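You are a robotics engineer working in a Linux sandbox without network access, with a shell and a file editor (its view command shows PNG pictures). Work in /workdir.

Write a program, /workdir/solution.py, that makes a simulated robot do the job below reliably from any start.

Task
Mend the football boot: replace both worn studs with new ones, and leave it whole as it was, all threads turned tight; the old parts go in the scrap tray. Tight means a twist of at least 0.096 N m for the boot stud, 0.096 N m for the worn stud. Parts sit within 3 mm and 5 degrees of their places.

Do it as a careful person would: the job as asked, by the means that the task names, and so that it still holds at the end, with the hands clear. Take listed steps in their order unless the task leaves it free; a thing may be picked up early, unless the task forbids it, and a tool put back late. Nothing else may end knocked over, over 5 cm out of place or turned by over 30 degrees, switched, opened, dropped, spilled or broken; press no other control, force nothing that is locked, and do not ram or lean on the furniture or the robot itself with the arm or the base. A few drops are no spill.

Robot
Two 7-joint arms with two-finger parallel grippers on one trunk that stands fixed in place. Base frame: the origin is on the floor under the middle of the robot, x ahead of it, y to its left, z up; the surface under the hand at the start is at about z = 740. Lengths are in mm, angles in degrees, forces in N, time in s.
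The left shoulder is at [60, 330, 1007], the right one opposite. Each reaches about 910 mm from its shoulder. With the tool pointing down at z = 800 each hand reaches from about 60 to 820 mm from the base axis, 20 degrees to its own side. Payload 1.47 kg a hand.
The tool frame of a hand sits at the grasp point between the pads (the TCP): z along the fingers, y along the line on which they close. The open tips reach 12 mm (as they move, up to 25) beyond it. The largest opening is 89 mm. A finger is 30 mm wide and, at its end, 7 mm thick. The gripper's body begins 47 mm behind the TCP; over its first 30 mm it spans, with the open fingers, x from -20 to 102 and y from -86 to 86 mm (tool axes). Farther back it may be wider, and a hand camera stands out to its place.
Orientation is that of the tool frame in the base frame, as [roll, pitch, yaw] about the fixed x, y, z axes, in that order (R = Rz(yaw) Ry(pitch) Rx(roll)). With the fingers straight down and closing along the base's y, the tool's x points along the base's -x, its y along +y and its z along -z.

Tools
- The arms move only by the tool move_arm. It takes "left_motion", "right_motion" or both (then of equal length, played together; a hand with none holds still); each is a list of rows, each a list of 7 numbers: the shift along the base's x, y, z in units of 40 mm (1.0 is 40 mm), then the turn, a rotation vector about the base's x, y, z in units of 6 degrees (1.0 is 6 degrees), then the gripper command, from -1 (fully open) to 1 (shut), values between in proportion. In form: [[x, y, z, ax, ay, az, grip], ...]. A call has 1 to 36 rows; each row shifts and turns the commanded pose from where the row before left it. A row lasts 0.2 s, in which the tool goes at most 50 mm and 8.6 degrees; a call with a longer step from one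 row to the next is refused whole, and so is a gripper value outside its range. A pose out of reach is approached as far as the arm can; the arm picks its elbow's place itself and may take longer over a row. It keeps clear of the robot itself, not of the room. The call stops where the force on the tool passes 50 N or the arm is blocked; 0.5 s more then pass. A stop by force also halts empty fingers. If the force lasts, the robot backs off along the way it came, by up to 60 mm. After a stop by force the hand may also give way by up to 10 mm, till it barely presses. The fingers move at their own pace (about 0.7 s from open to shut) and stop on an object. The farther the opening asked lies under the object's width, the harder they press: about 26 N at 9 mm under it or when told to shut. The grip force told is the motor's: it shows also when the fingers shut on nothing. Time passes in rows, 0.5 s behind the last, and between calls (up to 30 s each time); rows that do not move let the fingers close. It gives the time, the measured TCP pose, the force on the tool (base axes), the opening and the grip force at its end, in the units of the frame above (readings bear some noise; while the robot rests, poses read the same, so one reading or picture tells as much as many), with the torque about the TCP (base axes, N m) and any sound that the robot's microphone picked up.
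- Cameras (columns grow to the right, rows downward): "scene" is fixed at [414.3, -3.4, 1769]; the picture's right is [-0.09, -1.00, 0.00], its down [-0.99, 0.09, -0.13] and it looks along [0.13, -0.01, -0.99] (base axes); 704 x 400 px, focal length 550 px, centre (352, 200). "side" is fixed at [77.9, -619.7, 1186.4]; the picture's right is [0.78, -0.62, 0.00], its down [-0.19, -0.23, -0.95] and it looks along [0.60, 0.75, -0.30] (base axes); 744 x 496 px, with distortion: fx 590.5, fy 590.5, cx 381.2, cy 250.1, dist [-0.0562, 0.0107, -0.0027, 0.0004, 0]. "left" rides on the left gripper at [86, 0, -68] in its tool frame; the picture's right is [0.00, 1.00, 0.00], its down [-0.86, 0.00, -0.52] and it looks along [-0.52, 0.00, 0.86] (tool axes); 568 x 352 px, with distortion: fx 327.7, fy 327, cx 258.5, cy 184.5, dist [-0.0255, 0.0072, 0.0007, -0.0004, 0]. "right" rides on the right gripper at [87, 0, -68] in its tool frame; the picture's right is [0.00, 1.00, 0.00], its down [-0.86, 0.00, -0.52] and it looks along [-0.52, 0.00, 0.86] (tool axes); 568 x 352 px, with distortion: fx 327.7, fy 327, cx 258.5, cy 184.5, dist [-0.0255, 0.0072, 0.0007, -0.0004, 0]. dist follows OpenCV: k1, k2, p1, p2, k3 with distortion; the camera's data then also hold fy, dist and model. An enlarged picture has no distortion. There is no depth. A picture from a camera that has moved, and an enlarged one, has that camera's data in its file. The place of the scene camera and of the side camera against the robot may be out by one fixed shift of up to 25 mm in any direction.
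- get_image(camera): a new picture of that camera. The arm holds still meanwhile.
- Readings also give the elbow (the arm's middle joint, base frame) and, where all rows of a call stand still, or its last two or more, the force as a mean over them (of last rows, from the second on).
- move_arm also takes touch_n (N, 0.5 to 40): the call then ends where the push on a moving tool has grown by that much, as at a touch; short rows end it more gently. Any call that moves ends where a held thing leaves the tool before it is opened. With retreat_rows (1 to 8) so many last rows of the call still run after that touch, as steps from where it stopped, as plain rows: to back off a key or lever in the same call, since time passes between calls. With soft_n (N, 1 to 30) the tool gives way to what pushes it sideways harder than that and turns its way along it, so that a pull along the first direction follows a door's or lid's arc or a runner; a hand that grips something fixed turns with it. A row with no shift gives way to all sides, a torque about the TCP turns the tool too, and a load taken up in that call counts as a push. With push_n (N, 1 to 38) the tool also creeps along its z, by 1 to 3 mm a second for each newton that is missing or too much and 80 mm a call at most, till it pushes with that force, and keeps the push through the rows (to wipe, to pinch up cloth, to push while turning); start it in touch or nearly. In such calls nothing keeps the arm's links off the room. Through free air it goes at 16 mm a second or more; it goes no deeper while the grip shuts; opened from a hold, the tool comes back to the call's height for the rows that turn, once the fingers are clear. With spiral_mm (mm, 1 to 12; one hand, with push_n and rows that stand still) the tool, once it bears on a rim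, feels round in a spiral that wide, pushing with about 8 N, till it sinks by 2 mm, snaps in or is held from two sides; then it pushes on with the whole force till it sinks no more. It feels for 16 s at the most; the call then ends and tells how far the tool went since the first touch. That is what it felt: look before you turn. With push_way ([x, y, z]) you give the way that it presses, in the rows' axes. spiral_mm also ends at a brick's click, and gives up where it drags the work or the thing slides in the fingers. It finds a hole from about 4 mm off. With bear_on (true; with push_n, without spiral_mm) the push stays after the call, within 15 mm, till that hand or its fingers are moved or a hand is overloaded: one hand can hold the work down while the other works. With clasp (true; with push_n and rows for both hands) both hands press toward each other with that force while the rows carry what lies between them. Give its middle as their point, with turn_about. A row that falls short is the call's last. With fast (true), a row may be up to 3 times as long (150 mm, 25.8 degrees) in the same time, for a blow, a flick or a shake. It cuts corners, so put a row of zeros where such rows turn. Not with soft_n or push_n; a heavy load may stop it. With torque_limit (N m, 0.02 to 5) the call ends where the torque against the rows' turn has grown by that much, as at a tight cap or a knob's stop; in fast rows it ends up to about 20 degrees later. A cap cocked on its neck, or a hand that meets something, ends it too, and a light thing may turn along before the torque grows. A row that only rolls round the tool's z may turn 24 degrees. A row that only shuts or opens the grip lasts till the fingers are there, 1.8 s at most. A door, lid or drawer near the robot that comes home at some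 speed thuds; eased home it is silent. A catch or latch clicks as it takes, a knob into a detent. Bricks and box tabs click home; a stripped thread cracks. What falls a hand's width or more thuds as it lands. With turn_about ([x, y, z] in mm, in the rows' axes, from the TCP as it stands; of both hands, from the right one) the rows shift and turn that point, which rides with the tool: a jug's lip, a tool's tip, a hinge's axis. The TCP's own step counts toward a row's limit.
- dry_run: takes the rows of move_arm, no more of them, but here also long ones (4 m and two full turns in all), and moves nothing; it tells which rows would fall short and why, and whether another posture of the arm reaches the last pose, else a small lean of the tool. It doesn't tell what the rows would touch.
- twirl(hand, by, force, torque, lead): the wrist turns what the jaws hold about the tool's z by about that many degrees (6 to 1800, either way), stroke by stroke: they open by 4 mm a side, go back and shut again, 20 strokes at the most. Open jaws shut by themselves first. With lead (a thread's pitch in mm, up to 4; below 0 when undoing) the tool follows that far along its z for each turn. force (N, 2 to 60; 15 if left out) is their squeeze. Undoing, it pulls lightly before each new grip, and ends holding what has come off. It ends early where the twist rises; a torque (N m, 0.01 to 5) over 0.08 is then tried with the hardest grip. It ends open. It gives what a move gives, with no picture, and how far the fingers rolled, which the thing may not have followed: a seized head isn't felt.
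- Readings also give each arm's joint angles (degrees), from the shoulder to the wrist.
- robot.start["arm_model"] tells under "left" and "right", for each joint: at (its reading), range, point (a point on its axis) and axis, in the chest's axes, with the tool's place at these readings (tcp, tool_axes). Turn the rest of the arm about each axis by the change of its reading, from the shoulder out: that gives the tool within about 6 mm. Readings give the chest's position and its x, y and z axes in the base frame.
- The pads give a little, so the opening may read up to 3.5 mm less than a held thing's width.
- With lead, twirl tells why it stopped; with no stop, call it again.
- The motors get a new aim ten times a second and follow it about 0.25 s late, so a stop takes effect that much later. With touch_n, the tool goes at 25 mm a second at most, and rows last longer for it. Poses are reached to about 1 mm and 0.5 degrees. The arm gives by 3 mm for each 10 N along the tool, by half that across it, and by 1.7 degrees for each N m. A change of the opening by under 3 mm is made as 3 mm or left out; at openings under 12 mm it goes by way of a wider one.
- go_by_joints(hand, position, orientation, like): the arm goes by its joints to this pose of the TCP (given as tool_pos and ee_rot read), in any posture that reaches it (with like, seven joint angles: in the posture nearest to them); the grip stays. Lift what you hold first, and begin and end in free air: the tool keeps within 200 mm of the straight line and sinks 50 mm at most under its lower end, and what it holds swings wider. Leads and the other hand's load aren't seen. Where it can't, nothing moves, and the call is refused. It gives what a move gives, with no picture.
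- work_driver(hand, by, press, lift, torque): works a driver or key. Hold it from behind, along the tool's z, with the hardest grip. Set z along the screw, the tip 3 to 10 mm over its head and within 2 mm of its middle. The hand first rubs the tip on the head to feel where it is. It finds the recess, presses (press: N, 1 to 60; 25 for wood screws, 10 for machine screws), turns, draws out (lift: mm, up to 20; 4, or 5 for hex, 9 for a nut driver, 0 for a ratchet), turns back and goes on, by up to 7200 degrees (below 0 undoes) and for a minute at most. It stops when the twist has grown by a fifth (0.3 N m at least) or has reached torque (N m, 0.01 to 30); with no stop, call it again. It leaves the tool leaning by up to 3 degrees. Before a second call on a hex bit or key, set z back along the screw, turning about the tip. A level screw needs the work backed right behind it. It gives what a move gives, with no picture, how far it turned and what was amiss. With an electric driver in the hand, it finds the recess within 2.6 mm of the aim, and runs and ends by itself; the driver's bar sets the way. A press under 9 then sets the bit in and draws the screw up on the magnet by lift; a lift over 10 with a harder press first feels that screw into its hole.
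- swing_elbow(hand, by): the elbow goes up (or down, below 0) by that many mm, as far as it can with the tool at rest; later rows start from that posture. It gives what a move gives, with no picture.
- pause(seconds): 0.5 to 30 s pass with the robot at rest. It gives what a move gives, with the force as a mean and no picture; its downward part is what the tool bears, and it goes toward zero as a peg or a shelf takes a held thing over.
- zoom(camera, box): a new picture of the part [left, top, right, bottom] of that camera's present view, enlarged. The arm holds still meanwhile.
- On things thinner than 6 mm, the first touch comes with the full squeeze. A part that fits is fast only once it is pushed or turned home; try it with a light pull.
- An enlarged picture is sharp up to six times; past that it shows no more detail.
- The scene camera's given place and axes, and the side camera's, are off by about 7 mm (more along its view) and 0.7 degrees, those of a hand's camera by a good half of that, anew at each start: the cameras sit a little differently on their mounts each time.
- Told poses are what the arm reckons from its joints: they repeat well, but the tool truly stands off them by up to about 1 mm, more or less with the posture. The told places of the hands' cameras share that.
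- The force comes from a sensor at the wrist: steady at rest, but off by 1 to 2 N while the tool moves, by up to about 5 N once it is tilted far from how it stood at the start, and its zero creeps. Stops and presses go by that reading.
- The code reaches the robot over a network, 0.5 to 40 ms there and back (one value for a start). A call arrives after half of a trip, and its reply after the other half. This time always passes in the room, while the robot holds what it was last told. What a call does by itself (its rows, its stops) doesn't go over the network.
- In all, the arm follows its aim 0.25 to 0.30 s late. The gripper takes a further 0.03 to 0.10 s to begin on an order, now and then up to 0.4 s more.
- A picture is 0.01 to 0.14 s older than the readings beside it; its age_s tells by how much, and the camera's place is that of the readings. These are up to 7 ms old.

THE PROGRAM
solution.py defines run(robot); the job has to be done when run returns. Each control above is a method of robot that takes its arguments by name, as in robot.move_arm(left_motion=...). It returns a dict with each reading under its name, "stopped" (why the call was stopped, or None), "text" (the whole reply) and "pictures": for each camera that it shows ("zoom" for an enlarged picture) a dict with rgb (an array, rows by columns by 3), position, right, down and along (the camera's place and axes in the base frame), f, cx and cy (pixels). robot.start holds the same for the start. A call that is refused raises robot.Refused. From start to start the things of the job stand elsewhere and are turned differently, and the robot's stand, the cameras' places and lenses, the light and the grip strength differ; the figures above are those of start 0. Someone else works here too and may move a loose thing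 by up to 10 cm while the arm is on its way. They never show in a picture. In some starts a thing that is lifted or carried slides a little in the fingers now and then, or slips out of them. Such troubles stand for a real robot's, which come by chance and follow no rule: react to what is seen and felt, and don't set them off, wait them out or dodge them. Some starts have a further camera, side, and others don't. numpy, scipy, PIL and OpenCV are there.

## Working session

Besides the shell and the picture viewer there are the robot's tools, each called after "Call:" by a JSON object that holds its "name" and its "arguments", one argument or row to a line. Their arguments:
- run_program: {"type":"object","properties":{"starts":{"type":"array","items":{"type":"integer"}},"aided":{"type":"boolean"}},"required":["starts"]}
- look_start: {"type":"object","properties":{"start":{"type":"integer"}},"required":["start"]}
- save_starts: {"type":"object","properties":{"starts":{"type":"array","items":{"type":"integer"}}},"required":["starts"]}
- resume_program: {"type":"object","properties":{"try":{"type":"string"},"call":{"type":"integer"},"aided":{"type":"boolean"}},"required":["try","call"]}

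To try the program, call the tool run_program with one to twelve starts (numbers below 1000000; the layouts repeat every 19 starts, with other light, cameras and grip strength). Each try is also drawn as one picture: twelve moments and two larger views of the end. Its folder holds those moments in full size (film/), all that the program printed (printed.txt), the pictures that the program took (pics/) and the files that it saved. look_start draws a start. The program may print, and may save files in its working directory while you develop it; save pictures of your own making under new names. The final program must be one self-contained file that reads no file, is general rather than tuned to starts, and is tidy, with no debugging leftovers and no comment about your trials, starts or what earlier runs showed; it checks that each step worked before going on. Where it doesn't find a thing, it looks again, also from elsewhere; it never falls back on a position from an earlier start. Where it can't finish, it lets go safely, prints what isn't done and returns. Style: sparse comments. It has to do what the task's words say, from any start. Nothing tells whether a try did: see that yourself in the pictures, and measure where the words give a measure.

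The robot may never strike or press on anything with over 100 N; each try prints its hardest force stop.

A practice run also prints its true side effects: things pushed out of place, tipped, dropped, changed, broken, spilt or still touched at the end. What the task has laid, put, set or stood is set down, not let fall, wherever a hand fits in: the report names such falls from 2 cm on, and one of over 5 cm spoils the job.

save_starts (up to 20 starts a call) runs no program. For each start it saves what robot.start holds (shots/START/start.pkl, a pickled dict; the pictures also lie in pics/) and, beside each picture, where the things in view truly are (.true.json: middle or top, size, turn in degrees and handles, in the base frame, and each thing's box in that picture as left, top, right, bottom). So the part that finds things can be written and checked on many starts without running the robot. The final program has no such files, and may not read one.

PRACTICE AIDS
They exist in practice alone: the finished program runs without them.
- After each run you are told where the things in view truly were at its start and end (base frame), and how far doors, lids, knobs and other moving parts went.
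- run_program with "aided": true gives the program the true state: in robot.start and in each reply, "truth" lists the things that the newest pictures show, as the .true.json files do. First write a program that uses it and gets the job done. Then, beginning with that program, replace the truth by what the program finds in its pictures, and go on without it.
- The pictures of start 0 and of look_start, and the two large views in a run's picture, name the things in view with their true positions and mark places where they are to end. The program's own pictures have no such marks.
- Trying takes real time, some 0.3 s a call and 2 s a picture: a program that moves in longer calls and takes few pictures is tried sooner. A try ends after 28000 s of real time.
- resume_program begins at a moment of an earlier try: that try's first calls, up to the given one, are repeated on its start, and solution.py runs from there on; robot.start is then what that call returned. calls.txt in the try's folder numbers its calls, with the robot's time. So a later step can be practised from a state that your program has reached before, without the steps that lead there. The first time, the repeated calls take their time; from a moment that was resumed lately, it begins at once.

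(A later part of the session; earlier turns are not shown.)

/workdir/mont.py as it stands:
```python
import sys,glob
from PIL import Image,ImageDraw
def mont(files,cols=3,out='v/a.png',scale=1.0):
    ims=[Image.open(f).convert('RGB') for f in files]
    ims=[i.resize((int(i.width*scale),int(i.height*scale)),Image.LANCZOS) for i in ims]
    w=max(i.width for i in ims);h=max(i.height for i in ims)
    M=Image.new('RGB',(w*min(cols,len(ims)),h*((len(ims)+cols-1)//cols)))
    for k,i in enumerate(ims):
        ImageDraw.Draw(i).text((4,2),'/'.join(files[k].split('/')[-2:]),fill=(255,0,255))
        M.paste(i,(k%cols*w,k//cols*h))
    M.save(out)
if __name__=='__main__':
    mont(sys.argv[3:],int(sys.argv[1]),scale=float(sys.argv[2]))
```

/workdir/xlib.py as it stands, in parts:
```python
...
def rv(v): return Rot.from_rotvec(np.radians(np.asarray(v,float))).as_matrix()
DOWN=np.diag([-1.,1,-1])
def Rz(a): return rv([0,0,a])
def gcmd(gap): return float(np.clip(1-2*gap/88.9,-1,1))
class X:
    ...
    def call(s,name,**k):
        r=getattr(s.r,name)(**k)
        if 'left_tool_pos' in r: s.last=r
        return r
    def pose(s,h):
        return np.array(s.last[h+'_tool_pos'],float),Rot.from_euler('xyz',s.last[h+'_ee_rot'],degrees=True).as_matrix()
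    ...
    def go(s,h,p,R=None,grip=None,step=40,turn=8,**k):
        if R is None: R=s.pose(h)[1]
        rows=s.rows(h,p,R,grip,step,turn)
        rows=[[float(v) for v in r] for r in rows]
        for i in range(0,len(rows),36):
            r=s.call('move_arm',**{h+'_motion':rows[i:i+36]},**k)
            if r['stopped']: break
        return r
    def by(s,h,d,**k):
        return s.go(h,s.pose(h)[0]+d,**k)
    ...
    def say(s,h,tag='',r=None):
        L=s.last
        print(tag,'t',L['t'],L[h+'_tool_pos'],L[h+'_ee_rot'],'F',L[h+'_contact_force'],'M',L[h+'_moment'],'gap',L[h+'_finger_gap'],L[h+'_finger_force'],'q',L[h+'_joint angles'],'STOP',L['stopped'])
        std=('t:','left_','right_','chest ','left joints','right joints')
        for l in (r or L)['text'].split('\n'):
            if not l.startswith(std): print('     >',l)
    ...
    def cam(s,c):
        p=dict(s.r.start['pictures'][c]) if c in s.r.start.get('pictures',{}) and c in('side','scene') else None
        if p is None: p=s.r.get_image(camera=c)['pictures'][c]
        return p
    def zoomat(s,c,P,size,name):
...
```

```bash
cd /workdir; cat > e5.py <<'E'
def run(robot):
    x=X(robot); h='right'
    t=time.time(); print('clock',t)
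    s=x.cam('side'); a=s['along']; az=np.degrees(np.arctan2(a[1],a[0]))
    P=np.array([420,-230,1000.]); d=P-s['position']; az=np.degrees(np.arctan2(d[1],d[0]))
    x.go('left',[350,330,1150])
    for k,(yaw,gap) in enumerate(((az-90,17),(az-180,17),(az-180,32),(az-180,89))):
        x.go(h,P,Rz(yaw)@DOWN,grip=gcmd(gap)); x.say(h)
        x.zoomat('side',P+[0,0,70],330,'g')
    x.zoomat('side',P+[0,0,150],800,'g')
    print('real',time.time()-t)
    rng=np.random.default_rng(0)
    for k in range(4):
        T=P+rng.normal(size=3)*30
        x.go(h,T); e=[x.pose(h)[0]-T]
        for j in range(3):
            x.go(h,T); e.append(x.pose(h)[0]-T)
        x.call('pause',seconds=1); e.append(x.pose(h)[0]-T)
        print(np.round(e,1).tolist())
    x.say(h)
    q=list(x.last[h+'_joint angles'])
    for pos,ori,like in (([500,-200,1000],[180,0,-90],q),([520,-60,980],[0,-90,200],None),([500,-200,1000],[180,0,-170],[40,0,-30,100,0,80,-160])):
        try:
            k=dict(like=like) if like else {}
            x.call('go_by_joints',hand=h,position=pos,orientation=ori,**k); x.say(h,'gbj'); print(time.time()-t)
        except robot.Refused as e: print('refused',e)
    x.zoomat('side',P+[0,0,150],800,'g')
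    r=robot.get_image(camera='right')
    for tt in r['truth']:
        if 'stud'!=tt['name'][-4:]: print(tt)
    print('clock',time.time())
E
cat xlib.py e5.py > solution.py
```

```text
(no output)
```

Call:
{"name": "run_program", "arguments": {
  "starts": [0,4,5],
  "aided": true
}}

```text
start 0: the program ran to its end; ended at 42 s after 35 calls; force stops 0; side effects: none; picture: runs/008_start0/film.png
truly, at the start (base frame, mm): boot stud middle [647.0, -283.0, 749.0], turned -146.0 degrees; boot stud middle [629.0, 98.0, 899.0], turned -90.0 degrees; boot stud middle [577.0, -27.0, 899.0], turned -90.0 degrees; boot stud middle [638.0, -168.0, 748.0], turned -4.0 degrees; boot stud middle [584.0, -83.0, 899.0], turned -90.0 degrees; boot stud middle [640.0, -83.0, 899.0], turned -90.0 degrees; worn stud middle [586.0, 98.0, 896.0], turned -90.0 degrees; worn stud middle [639.0, -27.0, 896.0], turned -90.0 degrees; scrap tray top [635.0, 245.0, 744.0], turned -120.0 degrees; football boot middle [608.0, 1.0, 816.0], turned -90.0 degrees
truly, at the end (base frame, mm): boot stud middle [647.0, -283.0, 749.0], turned -146.0 degrees; boot stud middle [629.0, 98.0, 899.0], turned -90.0 degrees; boot stud middle [577.0, -27.0, 899.0], turned -90.0 degrees; boot stud middle [638.0, -168.0, 748.0], turned -4.0 degrees; boot stud middle [584.0, -83.0, 899.0], turned -90.0 degrees; boot stud middle [640.0, -83.0, 899.0], turned -90.0 degrees; worn stud middle [586.0, 98.0, 896.0], turned -90.0 degrees; worn stud middle [639.0, -27.0, 896.0], turned -90.0 degrees; scrap tray top [635.0, 245.0, 744.0], turned -120.0 degrees; stud block middle [619.0, -227.0, 749.0], turned -94.0 degrees; football boot middle [608.0, 1.0, 816.0], turned -90.0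 degrees; boot stud leaflet middle [834.0, -61.0, 873.0], turned -95.0 degrees
clock 1798070327.0652344
 t 4.5 [419.8, -230.5, 1000.0] [179.9, 0.0, 138.5] F [-0.1, 0.1, 0.2] M [-0.01, -0.02, 0.0] gap 16.9 0.1 q [55.4, -24.7, -34.6, 131.0, -14.5, 70.3, -110.1] STOP None
 t 7.7 [419.7, -230.0, 1000.2] [180.0, -0.1, 48.9] F [0.0, 0.0, -0.1] M [0.01, -0.02, 0.0] gap 16.9 0.1 q [39.2, -21.4, -20.7, 131.3, -7.9, 68.9, -26.3] STOP None
 t 8.6 [420.3, -230.0, 1000.1] [180.0, -0.1, 49.0] F [-0.1, 0.0, -0.1] M [0.01, -0.03, 0.0] gap 31.7 0.1 q [39.2, -21.2, -20.8, 131.1, -7.9, 68.9, -26.5] STOP None
 t 10.1 [419.8, -230.0, 1000.2] [-179.9, 0.0, 48.6] F [-0.1, 0.0, 0.1] M [0.0, -0.01, 0.0] gap 88.9 0.0 q [39.1, -21.2, -20.8, 131.1, -7.8, 69.1, -26.1] STOP None
real 13.529069423675537
[[-0.3, -0.4, -0.6], [0.0, 0.6, 0.2], [0.0, -0.4, 0.3], [0.0, -0.3, 0.3], [0.0, -0.3, 0.3]]
[[0.2, 0.1, 0.2], [0.2, 0.2, -1.0], [-0.0, 0.2, 0.2], [-0.0, 0.2, 0.2], [-0.0, 0.2, 0.2]]
[[0.5, -0.5, -0.8], [-0.9, 0.6, 0.4], [0.1, -0.7, 0.2], [-0.0, 0.5, 0.4], [-0.0, 0.4, 0.4]]
[[0.1, -0.3, -0.5], [0.2, 0.5, 0.3], [0.2, 0.5, 0.2], [-0.0, -0.7, -0.7], [0.1, -0.6, -0.6]]
 t 29.2 [382.1, -249.3, 1000.6] [-179.9, 0.3, 48.5] F [-0.1, -0.1, 0.2] M [0.01, -0.03, 0.0] gap 88.9 0.1 q [38.2, -30.1, -20.1, 137.5, -10.5, 71.6, -24.5] STOP None
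gbj t 32.1 [500.3, -200.3, 999.8] [-179.8, 0.1, -90.0] F [-0.2, 0.0, 0.2] M [0.0, -0.03, 0.01] gap 88.9 0.0 q [100.8, 40.1, -103.9, 112.7, 39.4, 81.1, 75.8] STOP None
31.70593023300171
gbj t 35.5 [519.7, -59.3, 979.9] [165.5, -90.0, 34.2] F [-0.1, -0.2, -0.1] M [-0.02, -0.03, 0.02] gap 88.9 0.1 q [119.6, -89.1, -94.7, 152.7, 175.4, 72.7, 93.0] STOP None
34.855159759521484
gbj t 41.4 [500.2, -199.7, 999.8] [-179.8, 0.0, -170.1] F [0.1, -0.1, 0.3] M [0.01, 0.0, 0.0] gap 88.9 0.1 q [54.9, -3.9, -37.3, 114.9, -2.7, 68.2, -171.3] STOP None
40.381943464279175
{'name': 'scrap tray', 'top': [635.0, 245.0, 744.0], 'size': [90.0, 110.0], 'yaw': -120.0}
{'name': 'stud block', 'centre': [619.0, -227.0, 749.0], 'size': [60.0, 120.0, 18.0], 'yaw': -94.0, 'tilt': 0, 'foot_top_z': [740.0, 758.0]}
{'name': 'football boot', 'centre': [608.0, 1.0, 816.0], 'size': [278.0, 120.0, 152.0], 'yaw': -90.0, 'tilt': 0, 'foot_top_z': [740.0, 892.0]}
{'name': 'boot stud leaflet', 'centre': [834.0, -61.0, 873.0], 'size': [420.0, 193.0, 265.0], 'yaw': -95.0, 'tilt': 0, 'foot_top_z': [740.0, 1005.0]}
clock 1798070369.826

start 4: the program ran to its end; ended at 42 s after 35 calls; force stops 0; side effects: none; picture: runs/008_start4/film.png
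truly, at the start (base frame, mm): boot stud middle [587.0, -300.0, 751.0], turned 58.0 degrees; boot stud middle [629.0, 98.0, 899.0], turned -90.0 degrees; boot stud middle [577.0, -27.0, 899.0], turned -90.0 degrees; boot stud middle [629.0, -196.0, 749.0], turned -174.0 degrees; boot stud middle [584.0, -83.0, 899.0], turned -90.0 degrees; boot stud middle [640.0, -83.0, 899.0], turned -90.0 degrees; worn stud middle [586.0, 98.0, 896.0], turned -90.0 degrees; worn stud middle [639.0, -27.0, 896.0], turned -90.0 degrees; scrap tray top [668.0, 209.0, 744.0], turned -92.0 degrees; football boot middle [608.0, 1.0, 816.0], turned -90.0 degrees
truly, at the end (base frame, mm): boot stud middle [587.0, -300.0, 751.0], turned 58.0 degrees; boot stud middle [631.0, 96.0, 899.0], turned -85.0 degrees; boot stud middle [589.0, -33.0, 899.0], turned -85.0 degrees; boot stud middle [629.0, -196.0, 749.0], turned -174.0 degrees; boot stud middle [601.0, -88.0, 899.0], turned -85.0 degrees; boot stud middle [657.0, -83.0, 899.0], turned -85.0 degrees; worn stud middle [588.0, 92.0, 896.0], turned -85.0 degrees; worn stud middle [651.0, -28.0, 896.0], turned -85.0 degrees; scrap tray top [668.0, 209.0, 744.0], turned -92.0 degrees; stud block middle [600.0, -256.0, 749.0], turned -78.0 degrees; football boot middle [618.0, -3.0, 816.0], turned -85.0 degrees; boot stud leaflet middle [837.0, -111.0, 873.0], turned -91.0 degrees
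clock 1798070328.1177542
 t 3.1 [420.1, -230.1, 1000.3] [-179.9, -0.3, 169.2] F [0.0, 0.1, 0.1] M [-0.03, 0.0, 0.01] gap 16.5 0.0 q [49.5, -22.8, -29.6, 130.7, -11.7, 70.0, -143.3] STOP None
 t 6.2 [420.0, -229.8, 1000.0] [180.0, 0.1, 78.8] F [0.3, 0.1, -0.2] M [-0.02, 0.04, 0.01] gap 16.5 0.1 q [33.2, -20.5, -15.6, 131.2, -5.9, 68.8, -58.1] STOP None
 t 7.2 [420.0, -229.8, 1000.0] [-180.0, 0.1, 78.9] F [0.2, 0.0, -0.2] M [0.0, 0.03, 0.01] gap 31.7 0.1 q [33.3, -20.5, -15.6, 131.2, -5.9, 68.8, -58.2] STOP None
 t 8.7 [420.0, -229.8, 1000.0] [-180.0, 0.1, 78.9] F [0.2, 0.0, -0.1] M [0.0, 0.03, 0.01] gap 88.9 0.0 q [33.3, -20.5, -15.6, 131.2, -5.9, 68.8, -58.2] STOP None
real 13.623205661773682
[[0.2, -0.7, -0.2], [-0.6, 0.7, 0.2], [0.2, -0.6, 0.2], [0.5, 0.2, 0.1], [0.5, 0.3, 0.3]]
[[-0.5, 0.8, -0.4], [0.3, -1.2, -0.2], [-0.6, 0.3, -0.1], [0.3, -0.2, 1.0], [0.3, -0.2, 0.9]]
[[1.0, -0.1, 0.3], [-0.1, 0.5, -0.9], [-0.5, -0.6, 0.1], [-0.2, 0.5, 0.3], [-0.2, 0.4, 0.3]]
[[0.1, -0.0, -0.5], [0.1, -0.0, -0.3], [0.4, 0.1, 0.9], [-0.6, 0.3, -0.2], [-0.5, 0.3, -0.2]]
 t 27.5 [381.5, -248.4, 1001.0] [-180.0, 0.1, 78.9] F [0.1, 0.3, 0.0] M [-0.04, 0.02, 0.0] gap 88.9 0.1 q [33.3, -29.6, -15.9, 137.8, -8.3, 71.1, -56.8] STOP None
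gbj t 30.6 [500.0, -199.8, 1000.1] [179.8, -0.1, -90.1] F [0.1, 0.2, 0.3] M [-0.03, 0.0, 0.02] gap 88.9 0.1 q [-87.0, -58.0, 71.3, 110.2, 53.5, 94.3, 66.1] STOP None
31.318622589111328
gbj t 34.2 [519.3, -59.9, 979.4] [38.3, -90.0, 161.7] F [-0.8, -0.8, -0.2] M [0.04, -0.03, 0.09] gap 88.9 0.1 q [-60.8, 88.8, 85.2, 152.8, 175.3, 72.0, 93.4] STOP None
35.12295651435852
gbj t 41.7 [499.8, -200.3, 1000.3] [179.9, 0.1, -170.0] F [0.2, 0.2, -0.2] M [-0.03, 0.03, 0.0] gap 88.9 0.0 q [47.9, -3.9, -30.7, 115.2, -2.0, 68.1, -171.9] STOP None
42.6161994934082
{'name': 'scrap tray', 'top': [668.0, 209.0, 744.0], 'size': [90.0, 110.0], 'yaw': -92.0}
{'name': 'stud block', 'centre': [600.0, -256.0, 749.0], 'size': [60.0, 120.0, 18.0], 'yaw': -78.0, 'tilt': 0, 'foot_top_z': [740.0, 758.0]}
{'name': 'football boot', 'centre': [618.0, -3.0, 816.0], 'size': [278.0, 120.0, 152.0], 'yaw': -85.0, 'tilt': 0, 'foot_top_z': [740.0, 892.0]}
{'name': 'boot stud leaflet', 'centre': [837.0, -111.0, 873.0], 'size': [420.0, 193.0, 265.0], 'yaw': -91.0, 'tilt': 0, 'foot_top_z': [740.0, 1005.0]}
clock 1798070373.3195367

start 5: the program ran to its end; ended at 44 s after 35 calls; force stops 0; side effects: none; picture: runs/008_start5/film.png
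truly, at the start (base frame, mm): boot stud middle [597.0, -199.0, 749.0], turned -155.0 degrees; boot stud middle [680.0, 48.0, 899.0], turned -90.0 degrees; boot stud middle [627.0, -77.0, 899.0], turned -90.0 degrees; boot stud middle [742.0, -298.0, 749.0], turned -57.0 degrees; boot stud middle [634.0, -133.0, 899.0], turned -90.0 degrees; boot stud middle [690.0, -133.0, 899.0], turned -90.0 degrees; worn stud middle [637.0, 48.0, 896.0], turned -90.0 degrees; worn stud middle [689.0, -77.0, 896.0], turned -90.0 degrees; scrap tray top [689.0, 226.0, 744.0], turned -68.0 degrees
truly, at the end (base frame, mm): boot stud middle [597.0, -199.0, 749.0], turned -155.0 degrees; boot stud middle [680.0, 48.0, 899.0], turned -90.0 degrees; boot stud middle [627.0, -77.0, 899.0], turned -90.0 degrees; boot stud middle [742.0, -298.0, 749.0], turned -57.0 degrees; boot stud middle [634.0, -133.0, 899.0], turned -90.0 degrees; boot stud middle [690.0, -133.0, 899.0], turned -90.0 degrees; worn stud middle [637.0, 48.0, 896.0], turned -90.0 degrees; worn stud middle [689.0, -77.0, 896.0], turned -90.0 degrees; scrap tray top [689.0, 226.0, 744.0], turned -68.0 degrees; football boot middle [658.0, -49.0, 816.0], turned -90.0 degrees; stud block middle [658.0, -280.0, 749.0], turned -89.0 degrees; boot stud leaflet middle [883.0, -129.0, 873.0], turned -92.0 degrees
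clock 1798070328.428032
 t 4.0 [420.4, -230.5, 1000.2] [-179.8, -0.2, 173.8] F [-0.3, 0.4, -0.1] M [-0.08, -0.06, 0.01] gap 16.8 0.0 q [63.6, -26.8, -41.0, 130.3, -18.2, 71.8, -142.1] STOP None
 t 7.1 [420.0, -229.6, 1000.0] [179.9, 0.1, 83.5] F [-0.1, 0.4, 0.0] M [-0.06, 0.0, -0.01] gap 16.8 0.0 q [45.8, -22.3, -26.3, 131.1, -10.5, 69.3, -58.6] STOP None
 t 8.6 [419.9, -229.7, 999.9] [179.9, 0.1, 83.6] F [0.0, 0.4, -0.1] M [-0.07, 0.0, 0.0] gap 31.9 0.0 q [45.8, -22.3, -26.4, 131.1, -10.5, 69.3, -58.7] STOP None
 t 10.2 [420.3, -230.5, 1000.2] [179.9, 0.1, 83.6] F [-0.1, 0.4, 0.1] M [-0.06, -0.02, 0.0] gap 88.8 0.1 q [45.7, -22.3, -26.4, 131.0, -10.5, 69.4, -58.8] STOP None
real 14.07825231552124
[[-0.5, -0.4, 0.4], [0.9, 0.5, -0.7], [-0.3, 0.1, 0.5], [-0.2, 0.1, 0.3], [-0.2, 0.1, 0.4]]
[[-0.2, -0.2, -0.2], [-0.2, -0.2, -0.4], [-0.2, -0.2, -0.3], [0.7, 0.3, 0.6], [0.7, 0.2, 0.6]]
[[0.3, 0.2, -0.2], [-0.0, 0.3, -0.2], [-0.0, 0.3, -0.2], [-0.0, 0.2, 0.8], [-0.0, 0.1, 0.7]]
[[-0.2, -1.0, -0.4], [-0.5, 0.3, -0.1], [0.3, 0.7, -0.2], [-0.2, -0.7, -0.3], [-0.1, -0.6, -0.2]]
 t 29.5 [381.9, -249.3, 1001.0] [179.9, 0.1, 83.6] F [-0.1, 0.2, 0.1] M [-0.03, -0.02, 0.0] gap 88.8 0.1 q [44.2, -31.7, -24.9, 137.6, -13.6, 72.0, -56.7] STOP None
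gbj t 32.8 [500.2, -199.8, 1000.0] [-179.9, 0.1, -90.1] F [-0.3, 0.6, 0.1] M [-0.08, -0.06, 0.0] gap 88.8 0.2 q [-80.4, -42.6, 75.7, 112.2, 41.5, 82.9, 74.4] STOP None
32.59400415420532
gbj t 36.1 [519.7, -59.8, 979.8] [-130.8, -90.0, -28.9] F [-0.2, 0.6, 0.6] M [-0.01, 0.07, -0.14] gap 88.8 0.0 q [-60.8, 88.9, 85.2, 152.7, 175.2, 72.0, 93.4] STOP None
35.12135434150696
gbj t 43.6 [499.8, -199.9, 1000.0] [179.9, 0.1, -170.2] F [-0.1, 0.4, 0.3] M [-0.06, 0.0, 0.02] gap 88.8 0.0 q [47.9, -3.9, -30.6, 115.2, -2.1, 68.0, -171.7] STOP None
41.40252923965454
{'name': 'scrap tray', 'top': [689.0, 226.0, 744.0], 'size': [90.0, 110.0], 'yaw': -68.0}
{'name': 'football boot', 'centre': [658.0, -49.0, 816.0], 'size': [278.0, 120.0, 152.0], 'yaw': -90.0, 'tilt': 0, 'foot_top_z': [740.0, 892.0]}
{'name': 'stud block', 'centre': [658.0, -280.0, 749.0], 'size': [60.0, 120.0, 18.0], 'yaw': -89.0, 'tilt': 0, 'foot_top_z': [740.0, 758.0]}
{'name': 'boot stud leaflet', 'centre': [883.0, -129.0, 873.0], 'size': [420.0, 193.0, 265.0], 'yaw': -92.0, 'tilt': 0, 'foot_top_z': [740.0, 1005.0]}
clock 1798070372.2691638
```

```bash
cd /workdir; grep -h clock runs/*/printed.txt; cut -c1-260 runs/008*/printed.txt; python3 mont.py 3 0.85 runs/008_start0/z*.png
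```

```text
clock 1798070327.0652344
clock 1798070369.826
clock 1798070328.1177542
clock 1798070373.3195367
clock 1798070328.428032
clock 1798070372.2691638
clock 1798070327.0652344
 t 4.5 [419.8, -230.5, 1000.0] [179.9, 0.0, 138.5] F [-0.1, 0.1, 0.2] M [-0.01, -0.02, 0.0] gap 16.9 0.1 q [55.4, -24.7, -34.6, 131.0, -14.5, 70.3, -110.1] STOP None
 t 7.7 [419.7, -230.0, 1000.2] [180.0, -0.1, 48.9] F [0.0, 0.0, -0.1] M [0.01, -0.02, 0.0] gap 16.9 0.1 q [39.2, -21.4, -20.7, 131.3, -7.9, 68.9, -26.3] STOP None
 t 8.6 [420.3, -230.0, 1000.1] [180.0, -0.1, 49.0] F [-0.1, 0.0, -0.1] M [0.01, -0.03, 0.0] gap 31.7 0.1 q [39.2, -21.2, -20.8, 131.1, -7.9, 68.9, -26.5] STOP None
 t 10.1 [419.8, -230.0, 1000.2] [-179.9, 0.0, 48.6] F [-0.1, 0.0, 0.1] M [0.0, -0.01, 0.0] gap 88.9 0.0 q [39.1, -21.2, -20.8, 131.1, -7.8, 69.1, -26.1] STOP None
real 13.529069423675537
[[-0.3, -0.4, -0.6], [0.0, 0.6, 0.2], [0.0, -0.4, 0.3], [0.0, -0.3, 0.3], [0.0, -0.3, 0.3]]
[[0.2, 0.1, 0.2], [0.2, 0.2, -1.0], [-0.0, 0.2, 0.2], [-0.0, 0.2, 0.2], [-0.0, 0.2, 0.2]]
[[0.5, -0.5, -0.8], [-0.9, 0.6, 0.4], [0.1, -0.7, 0.2], [-0.0, 0.5, 0.4], [-0.0, 0.4, 0.4]]
[[0.1, -0.3, -0.5], [0.2, 0.5, 0.3], [0.2, 0.5, 0.2], [-0.0, -0.7, -0.7], [0.1, -0.6, -0.6]]
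 t 29.2 [382.1, -249.3, 1000.6] [-179.9, 0.3, 48.5] F [-0.1, -0.1, 0.2] M [0.01, -0.03, 0.0] gap 88.9 0.1 q [38.2, -30.1, -20.1, 137.5, -10.5, 71.6, -24.5] STOP None
gbj t 32.1 [500.3, -200.3, 999.8] [-179.8, 0.1, -90.0] F [-0.2, 0.0, 0.2] M [0.0, -0.03, 0.01] gap 88.9 0.0 q [100.8, 40.1, -103.9, 112.7, 39.4, 81.1, 75.8] STOP None
31.70593023300171
gbj t 35.5 [519.7, -59.3, 979.9] [165.5, -90.0, 34.2] F [-0.1, -0.2, -0.1] M [-0.02, -0.03, 0.02] gap 88.9 0.1 q [119.6, -89.1, -94.7, 152.7, 175.4, 72.7, 93.0] STOP None
34.855159759521484
gbj t 41.4 [500.2, -199.7, 999.8] [-179.8, 0.0, -170.1] F [0.1, -0.1, 0.3] M [0.01, 0.0, 0.0] gap 88.9 0.1 q [54.9, -3.9, -37.3, 114.9, -2.7, 68.2, -171.3] STOP None
40.381943464279175
{'name': 'scrap tray', 'top': [635.0, 245.0, 744.0], 'size': [90.0, 110.0], 'yaw': -120.0}
{'name': 'stud block', 'centre': [619.0, -227.0, 749.0], 'size': [60.0, 120.0, 18.0], 'yaw': -94.0, 'tilt': 0, 'foot_top_z': [740.0, 758.0]}
{'name': 'football boot', 'centre': [608.0, 1.0, 816.0], 'size': [278.0, 120.0, 152.0], 'yaw': -90.0, 'tilt': 0, 'foot_top_z': [740.0, 892.0]}
{'name': 'boot stud leaflet', 'centre': [834.0, -61.0, 873.0], 'size': [420.0, 193.0, 265.0], 'yaw': -95.0, 'tilt': 0, 'foot_top_z': [740.0, 1005.0]}
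clock 1798070369.826
clock 1798070328.1177542
 t 3.1 [420.1, -230.1, 1000.3] [-179.9, -0.3, 169.2] F [0.0, 0.1, 0.1] M [-0.03, 0.0, 0.01] gap 16.5 0.0 q [49.5, -22.8, -29.6, 130.7, -11.7, 70.0, -143.3] STOP None
 t 6.2 [420.0, -229.8, 1000.0] [180.0, 0.1, 78.8] F [0.3, 0.1, -0.2] M [-0.02, 0.04, 0.01] gap 16.5 0.1 q [33.2, -20.5, -15.6, 131.2, -5.9, 68.8, -58.1] STOP None
 t 7.2 [420.0, -229.8, 1000.0] [-180.0, 0.1, 78.9] F [0.2, 0.0, -0.2] M [0.0, 0.03, 0.01] gap 31.7 0.1 q [33.3, -20.5, -15.6, 131.2, -5.9, 68.8, -58.2] STOP None
 t 8.7 [420.0, -229.8, 1000.0] [-180.0, 0.1, 78.9] F [0.2, 0.0, -0.1] M [0.0, 0.03, 0.01] gap 88.9 0.0 q [33.3, -20.5, -15.6, 131.2, -5.9, 68.8, -58.2] STOP None
real 13.623205661773682
[[0.2, -0.7, -0.2], [-0.6, 0.7, 0.2], [0.2, -0.6, 0.2], [0.5, 0.2, 0.1], [0.5, 0.3, 0.3]]
[[-0.5, 0.8, -0.4], [0.3, -1.2, -0.2], [-0.6, 0.3, -0.1], [0.3, -0.2, 1.0], [0.3, -0.2, 0.9]]
[[1.0, -0.1, 0.3], [-0.1, 0.5, -0.9], [-0.5, -0.6, 0.1], [-0.2, 0.5, 0.3], [-0.2, 0.4, 0.3]]
[[0.1, -0.0, -0.5], [0.1, -0.0, -0.3], [0.4, 0.1, 0.9], [-0.6, 0.3, -0.2], [-0.5, 0.3, -0.2]]
 t 27.5 [381.5, -248.4, 1001.0] [-180.0, 0.1, 78.9] F [0.1, 0.3, 0.0] M [-0.04, 0.02, 0.0] gap 88.9 0.1 q [33.3, -29.6, -15.9, 137.8, -8.3, 71.1, -56.8] STOP None
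gbj t 30.6 [500.0, -199.8, 1000.1] [179.8, -0.1, -90.1] F [0.1, 0.2, 0.3] M [-0.03, 0.0, 0.02] gap 88.9 0.1 q [-87.0, -58.0, 71.3, 110.2, 53.5, 94.3, 66.1] STOP None
31.318622589111328
gbj t 34.2 [519.3, -59.9, 979.4] [38.3, -90.0, 161.7] F [-0.8, -0.8, -0.2] M [0.04, -0.03, 0.09] gap 88.9 0.1 q [-60.8, 88.8, 85.2, 152.8, 175.3, 72.0, 93.4] STOP None
35.12295651435852
gbj t 41.7 [499.8, -200.3, 1000.3] [179.9, 0.1, -170.0] F [0.2, 0.2, -0.2] M [-0.03, 0.03, 0.0] gap 88.9 0.0 q [47.9, -3.9, -30.7, 115.2, -2.0, 68.1, -171.9] STOP None
42.6161994934082
{'name': 'scrap tray', 'top': [668.0, 209.0, 744.0], 'size': [90.0, 110.0], 'yaw': -92.0}
{'name': 'stud block', 'centre': [600.0, -256.0, 749.0], 'size': [60.0, 120.0, 18.0], 'yaw': -78.0, 'tilt': 0, 'foot_top_z': [740.0, 758.0]}
{'name': 'football boot', 'centre': [618.0, -3.0, 816.0], 'size': [278.0, 120.0, 152.0], 'yaw': -85.0, 'tilt': 0, 'foot_top_z': [740.0, 892.0]}
{'name': 'boot stud leaflet', 'centre': [837.0, -111.0, 873.0], 'size': [420.0, 193.0, 265.0], 'yaw': -91.0, 'tilt': 0, 'foot_top_z': [740.0, 1005.0]}
clock 1798070373.3195367
clock 1798070328.428032
 t 4.0 [420.4, -230.5, 1000.2] [-179.8, -0.2, 173.8] F [-0.3, 0.4, -0.1] M [-0.08, -0.06, 0.01] gap 16.8 0.0 q [63.6, -26.8, -41.0, 130.3, -18.2, 71.8, -142.1] STOP None
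 t 7.1 [420.0, -229.6, 1000.0] [179.9, 0.1, 83.5] F [-0.1, 0.4, 0.0] M [-0.06, 0.0, -0.01] gap 16.8 0.0 q [45.8, -22.3, -26.3, 131.1, -10.5, 69.3, -58.6] STOP None
 t 8.6 [419.9, -229.7, 999.9] [179.9, 0.1, 83.6] F [0.0, 0.4, -0.1] M [-0.07, 0.0, 0.0] gap 31.9 0.0 q [45.8, -22.3, -26.4, 131.1, -10.5, 69.3, -58.7] STOP None
 t 10.2 [420.3, -230.5, 1000.2] [179.9, 0.1, 83.6] F [-0.1, 0.4, 0.1] M [-0.06, -0.02, 0.0] gap 88.8 0.1 q [45.7, -22.3, -26.4, 131.0, -10.5, 69.4, -58.8] STOP None
real 14.07825231552124
[[-0.5, -0.4, 0.4], [0.9, 0.5, -0.7], [-0.3, 0.1, 0.5], [-0.2, 0.1, 0.3], [-0.2, 0.1, 0.4]]
[[-0.2, -0.2, -0.2], [-0.2, -0.2, -0.4], [-0.2, -0.2, -0.3], [0.7, 0.3, 0.6], [0.7, 0.2, 0.6]]
[[0.3, 0.2, -0.2], [-0.0, 0.3, -0.2], [-0.0, 0.3, -0.2], [-0.0, 0.2, 0.8], [-0.0, 0.1, 0.7]]
[[-0.2, -1.0, -0.4], [-0.5, 0.3, -0.1], [0.3, 0.7, -0.2], [-0.2, -0.7, -0.3], [-0.1, -0.6, -0.2]]
 t 29.5 [381.9, -249.3, 1001.0] [179.9, 0.1, 83.6] F [-0.1, 0.2, 0.1] M [-0.03, -0.02, 0.0] gap 88.8 0.1 q [44.2, -31.7, -24.9, 137.6, -13.6, 72.0, -56.7] STOP None
gbj t 32.8 [500.2, -199.8, 1000.0] [-179.9, 0.1, -90.1] F [-0.3, 0.6, 0.1] M [-0.08, -0.06, 0.0] gap 88.8 0.2 q [-80.4, -42.6, 75.7, 112.2, 41.5, 82.9, 74.4] STOP None
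32.59400415420532
gbj t 36.1 [519.7, -59.8, 979.8] [-130.8, -90.0, -28.9] F [-0.2, 0.6, 0.6] M [-0.01, 0.07, -0.14] gap 88.8 0.0 q [-60.8, 88.9, 85.2, 152.7, 175.2, 72.0, 93.4] STOP None
35.12135434150696
gbj t 43.6 [499.8, -199.9, 1000.0] [179.9, 0.1, -170.2] F [-0.1, 0.4, 0.3] M [-0.06, 0.0, 0.02] gap 88.8 0.0 q [47.9, -3.9, -30.6, 115.2, -2.1, 68.0, -171.7] STOP None
41.40252923965454
{'name': 'scrap tray', 'top': [689.0, 226.0, 744.0], 'size': [90.0, 110.0], 'yaw': -68.0}
{'name': 'football boot', 'centre': [658.0, -49.0, 816.0], 'size': [278.0, 120.0, 152.0], 'yaw': -90.0, 'tilt': 0, 'foot_top_z': [740.0, 892.0]}
{'name': 'stud block', 'centre': [658.0, -280.0, 749.0], 'size': [60.0, 120.0, 18.0], 'yaw': -89.0, 'tilt': 0, 'foot_top_z': [740.0, 758.0]}
{'name': 'boot stud leaflet', 'centre': [883.0, -129.0, 873.0], 'size': [420.0, 193.0, 265.0], 'yaw': -92.0, 'tilt': 0, 'foot_top_z': [740.0, 1005.0]}
clock 1798070372.2691638
```

View /workdir/v/a.png

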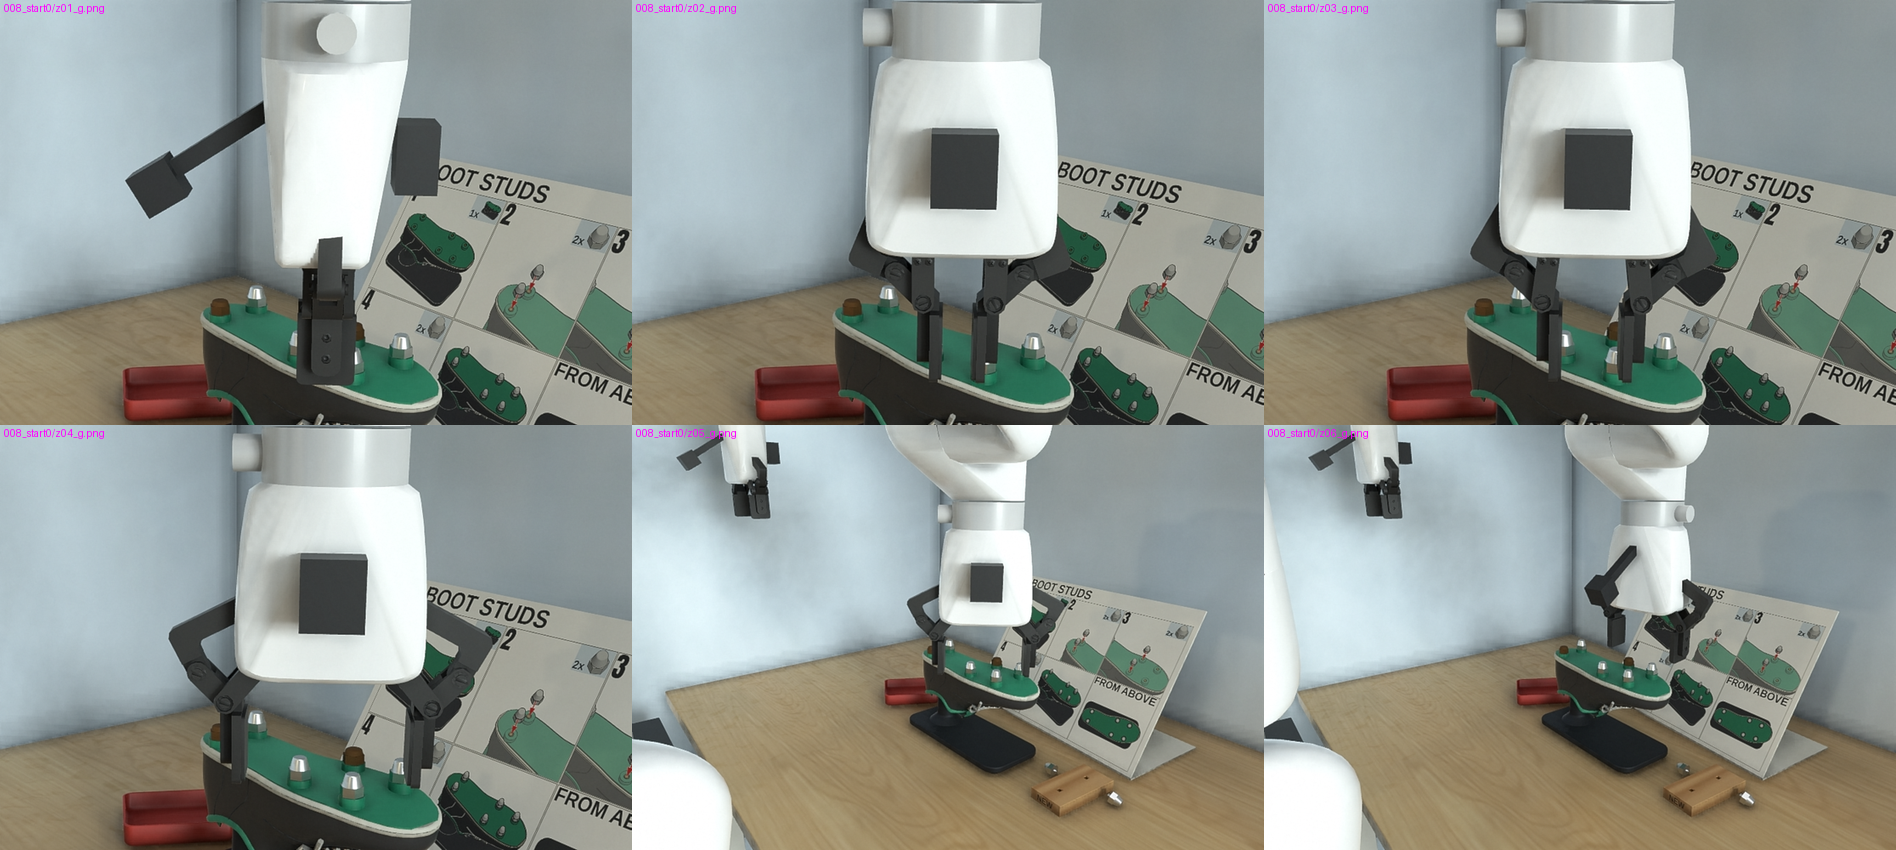

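```bash
cd /workdir; ls runs/008_start4/film; python3 mont.py 2 0.8 runs/008_start4/film/0[0789]* runs/008_start4/film/1*; python3 - <<'E'
import pickle,numpy as np
from PIL import Image,ImageDraw
from scipy.spatial.transform import Rotation as Rot
out=[]
for n,ax in (('z01_g',0),('z03_g',1)):
    q,L=pickle.load(open(f'runs/008_start0/{n}.pkl','rb'))
    p=np.array(L['right_tool_pos']);R=Rot.from_euler('xyz',L['right_ee_rot'],degrees=True).as_matrix()
    im=Image.fromarray(q['rgb']);d=ImageDraw.Draw(im)
    def pr(v):
        w=p+R@v-q['position'];z=w@q['along'];return (q['cx']+q['f']*(w@q['right'])/z,q['cy']+q['f']*(w@q['down'])/z)
    for a in range(-120,121,20):
        for z in range(-180,41,20):
            v=np.zeros(3);v[ax]=a;v[2]=z;u=pr(v);d.ellipse([u[0]-1.5,u[1]-1.5,u[0]+1.5,u[1]+1.5],fill=(255,0,0) if a and z else (255,255,0))
    out.append(im)
M=Image.new('RGB',(1488,500));M.paste(out[0],(0,0));M.paste(out[1],(744,0));M.save('v/b.png')
E
```

```text
00_0s.png
01_6s.png
02_6s.png
03_11s.png
04_16s.png
05_16s.png
06_23s.png
07_23s.png
08_31s.png
09_42s.png
10_42s.png
11_42s.png
```

View /workdir/v/a.png

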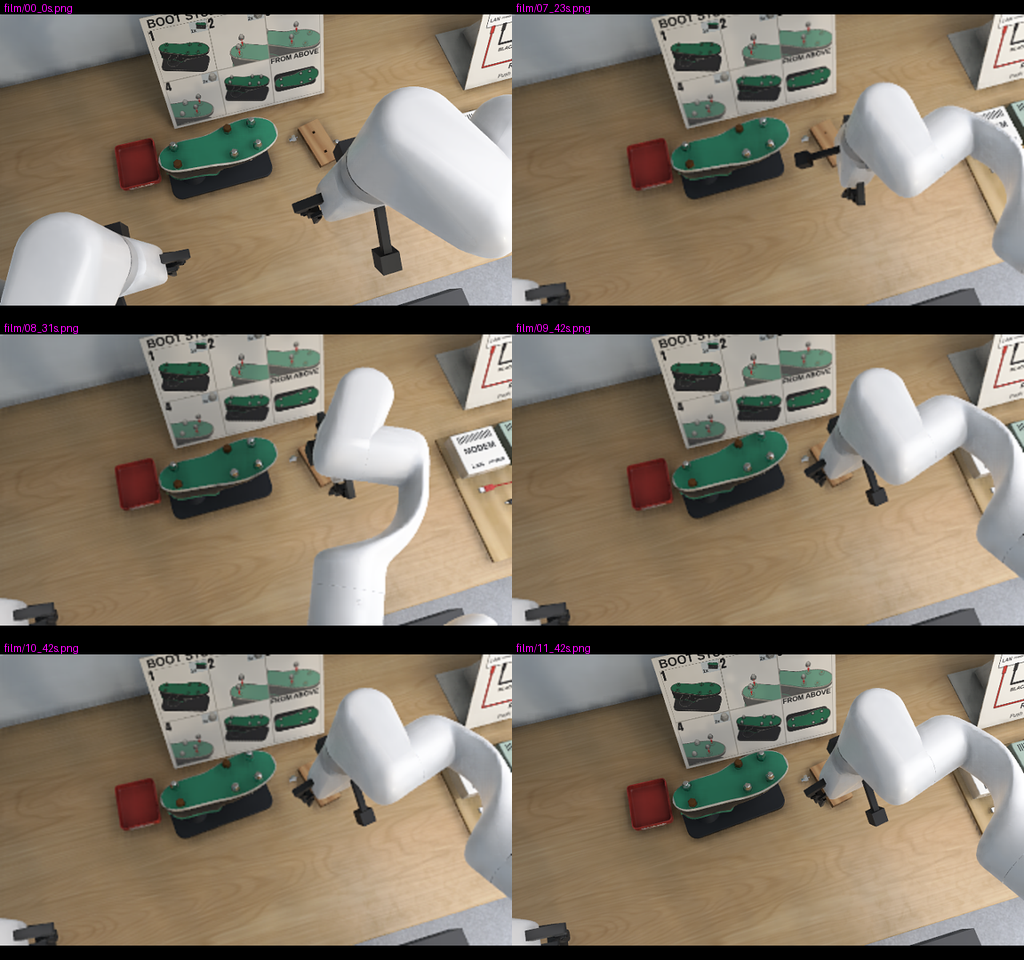

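View /workdir/v/b.png

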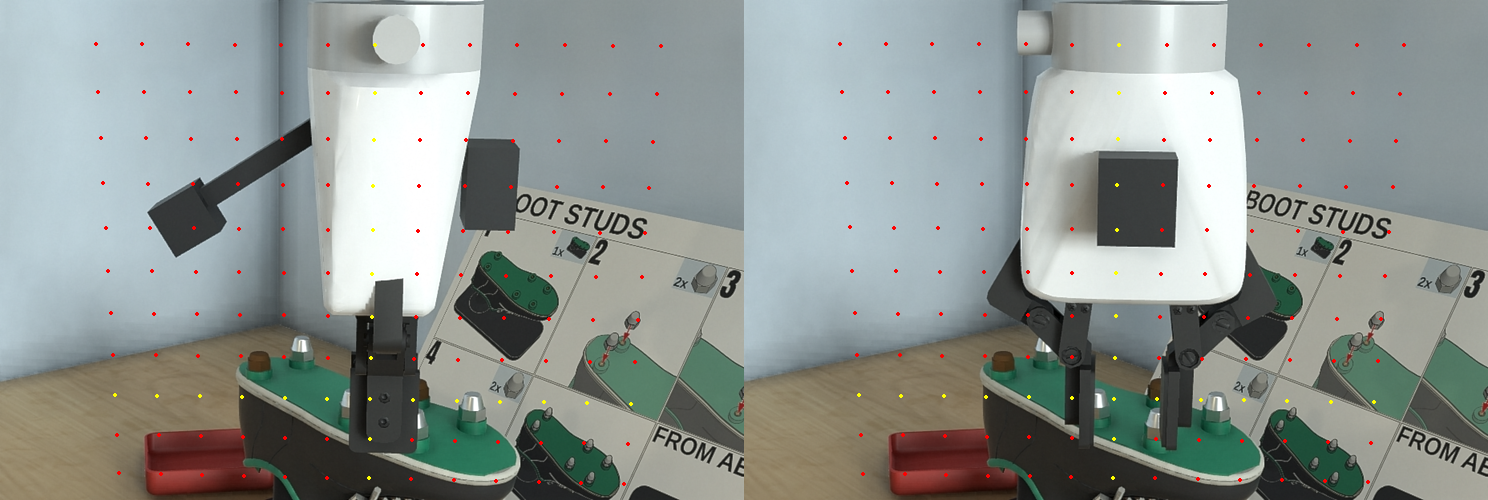

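```bash
cd /workdir; cat > e6.py <<'E'
def run(robot):
    x=X(robot); h='left'
    x.grip[h]=1.
    R=x.pose(h)[1]; p0=np.array([585.9,97.6,925.7]); tip=p0+R@[0,0,32.7]
    def brief(tag):
        L=x.last; print(tag,np.round(x.pose(h)[0]+x.pose(h)[1]@[0,0,32.7]-tip,1),'F',L[h+'_contact_force'],'M',L[h+'_moment'],L[h+'_finger_gap'],(L['stopped'] or '')[:14],[l for l in L['text'].split('\n') if 'sound' in l or 'spiral' in l or 'felt' in l])
    def tr():
        r=robot.get_image(camera='left')
        print('    T',[(t['centre'],t['yaw'],t['tilt']) for t in r['truth'] if t['name']=='worn stud' and t['centre'][1]>50])
    for d,tilt,sp in ((0,0,0),(1.8,0,0),(2.5,0,0),(0,5,0),(0,10,0),(0,15,0),(3.5,0,5),(0,0,5)):
        print('--',d,tilt,sp)
        Rt=rv(R[:,1]*tilt)@R; P=tip+[d,0,0]-Rt@[0,0,32.7]
        x.go(h,P+[0,0,12],Rt,step=10); x.go(h,P+[0,0,5],Rt,step=5); brief('over')
        x.by(h,[0,0,-8],step=0.7,touch_n=2); brief('touch')
        if sp:
            r=x.call('move_arm',left_motion=[[0,0,0,0,0,0,1]]*2,push_n=4,spiral_mm=sp,push_way=[0,0,-1]); brief('spiral'); x.say(h)
        tr()
        p=x.pose(h)[0]
        x.by(h,[0,2.5,0],step=0.4,touch_n=3); brief('probe')
        x.go(h,p); brief('back')
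        x.by(h,[0,0,10],step=0.7,touch_n=4); brief('lift'); tr()
E
cat xlib.py e6.py > solution.py
```

```text
(no output)
```

Call:
{"name": "resume_program", "arguments": {
  "try": "005_start0",
  "call": 32,
  "aided": true
}}

```text
start 0: the program ran to its end; ended at 274 s after 66 calls; force stops 0; side effects: worn stud0 is still touched; picture: runs/009_start0/film.png
truly, at the start (base frame, mm): boot stud middle [647.0, -283.0, 749.0], turned -146.0 degrees; boot stud middle [629.0, 98.0, 899.0], turned -90.0 degrees; boot stud middle [577.0, -27.0, 899.0], turned -90.0 degrees; boot stud middle [638.0, -168.0, 748.0], turned -4.0 degrees; boot stud middle [584.0, -83.0, 899.0], turned -90.0 degrees; boot stud middle [640.0, -83.0, 899.0], turned -90.0 degrees; worn stud middle [586.0, 98.0, 896.0], turned -90.0 degrees; worn stud middle [639.0, -27.0, 896.0], turned -90.0 degrees; scrap tray top [635.0, 245.0, 744.0], turned -120.0 degrees; football boot middle [608.0, 1.0, 816.0], turned -90.0 degrees
truly, at the end (base frame, mm): boot stud middle [647.0, -283.0, 749.0], turned -146.0 degrees; boot stud middle [629.0, 98.0, 899.0], turned -90.0 degrees; boot stud middle [577.0, -27.0, 899.0], turned -90.0 degrees; boot stud middle [638.0, -168.0, 748.0], turned -4.0 degrees; boot stud middle [584.0, -83.0, 899.0], turned -90.0 degrees; boot stud middle [640.0, -83.0, 899.0], turned -90.0 degrees; worn stud middle [586.0, 98.0, 901.0], turned -160.0 degrees; worn stud middle [639.0, -27.0, 896.0], turned -90.0 degrees; scrap tray top [635.0, 245.0, 744.0], turned -120.0 degrees; football boot middle [608.0, 1.0, 816.0], turned -90.0 degrees; scrap tray middle [635.0, 245.0, 752.0], turned -120.0 degrees; boot stud leaflet middle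 [834.0, -61.0, 873.0], turned -95.0 degrees; stud block middle [619.0, -227.0, 749.0], turned -94.0 degrees
0.6  0.5] F [-0.1, 0.7, 0.5] M [-0.11, -0.01, 0.01] 16.9 stopped in row []
    T [([586.0, 98.0, 901.0], -160.0, 0)]
probe [-0.4  0.6  0.5] F [0.2, -0.5, 0.5] M [-0.1, 0.02, 0.01] 16.9 stopped in row []
back [-0.4  0.6  0.5] F [0.0, -0.1, 0.4] M [-0.1, 0.0, 0.01] 16.9  []
lift [-0.3  0.7  0.7] F [0.1, 0.2, 0.5] M [-0.06, 0.01, 0.01] 16.9 stopped in row []
    T [([586.0, 98.0, 901.0], -160.0, 0)]
-- 3.5 0 5
over [3.5 0.4 4.6] F [0.1, 0.0, 0.0] M [-0.01, 0.02, 0.01] 16.9  []
touch [3.6 0.5 1. ] F [0.2, -0.1, 1.3] M [0.0, 0.03, 0.0] 16.9 stopped in row []
spiral [ 0.9 -1.   0.2] F [0.9, 0.5, 0.8] M [-0.04, -0.01, 0.01] 16.9 stopped in row []
 t 256.3 [586.8, 96.6, 925.9] [-179.8, 0.5, 139.5] F [0.9, 0.5, 0.8] M [-0.04, -0.01, 0.01] gap 16.9 25.6 q [38.3, 22.8, -17.3, 95.0, 7.9, 62.9, 158.2] STOP stopped in row 2 (left hand): it sank and bears again, or is held from two sides; the commanded pose is now the measured one
     > the left tool went since the first touch: [-2.9, -1.3, -0.6]
     > stopped in row 2 (left hand): it sank and bears again, or is held from two sides; the commanded pose is now the measured one
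    T [([586.0, 98.0, 901.0], -161.0, 0)]
probe [ 1.1 -0.5  0.2] F [0.7, -0.9, 0.3] M [-0.04, 0.04, 0.01] 16.9 stopped in row []
back [ 1.2 -0.5  0.2] F [0.2, -0.5, 0.4] M [-0.05, 0.01, 0.01] 16.9  []
lift [ 0.6 -1.4 11.1] F [0.0, -0.3, 0.1] M [0.03, 0.0, 0.01] 16.9  []
    T [([586.0, 98.0, 912.0], -161.0, 0)]
-- 0 0 5
over [-0.4 -0.2  4.7] F [0.0, 0.1, 0.6] M [-0.02, 0.01, 0.01] 16.9  []
touch [ 0.4 -0.4  0.3] F [0.8, 0.2, 0.5] M [-0.03, 0.08, 0.0] 16.9 stopped in row []
spiral [ 0.6 -0.4  0.3] F [1.3, -0.2, 0.6] M [-0.06, 0.04, 0.02] 16.9 stopped in row []
 t 270.5 [586.1, 97.3, 926.0] [179.9, 1.1, 140.0] F [1.3, -0.2, 0.6] M [-0.06, 0.04, 0.02] gap 16.9 26.1 q [38.6, 22.1, -17.4, 96.2, 7.6, 61.7, 158.8] STOP stopped in row 2 (left hand): it sank and bears again, or is held from two sides; the commanded pose is now the measured one
     > the left tool went since the first touch: [-0.3, 0.1, 0.0]
     > stopped in row 2 (left hand): it sank and bears again, or is held from two sides; the commanded pose is now the measured one
    T [([586.0, 98.0, 901.0], -160.0, 0)]
probe [ 0.6 -0.4  0.3] F [0.6, -0.7, 0.7] M [-0.05, 0.07, -0.01] 16.9 stopped in row []
back [ 0.6 -0.4  0.3] F [0.5, -0.4, 0.4] M [-0.05, 0.07, 0.0] 16.9  []
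lift [ 0.7 -0.3  0.6] F [0.0, 0.0, 0.4] M [0.0, 0.0, 0.01] 16.9 stopped in row []
    T [([586.0, 98.0, 901.0], -160.0, 0)]
```

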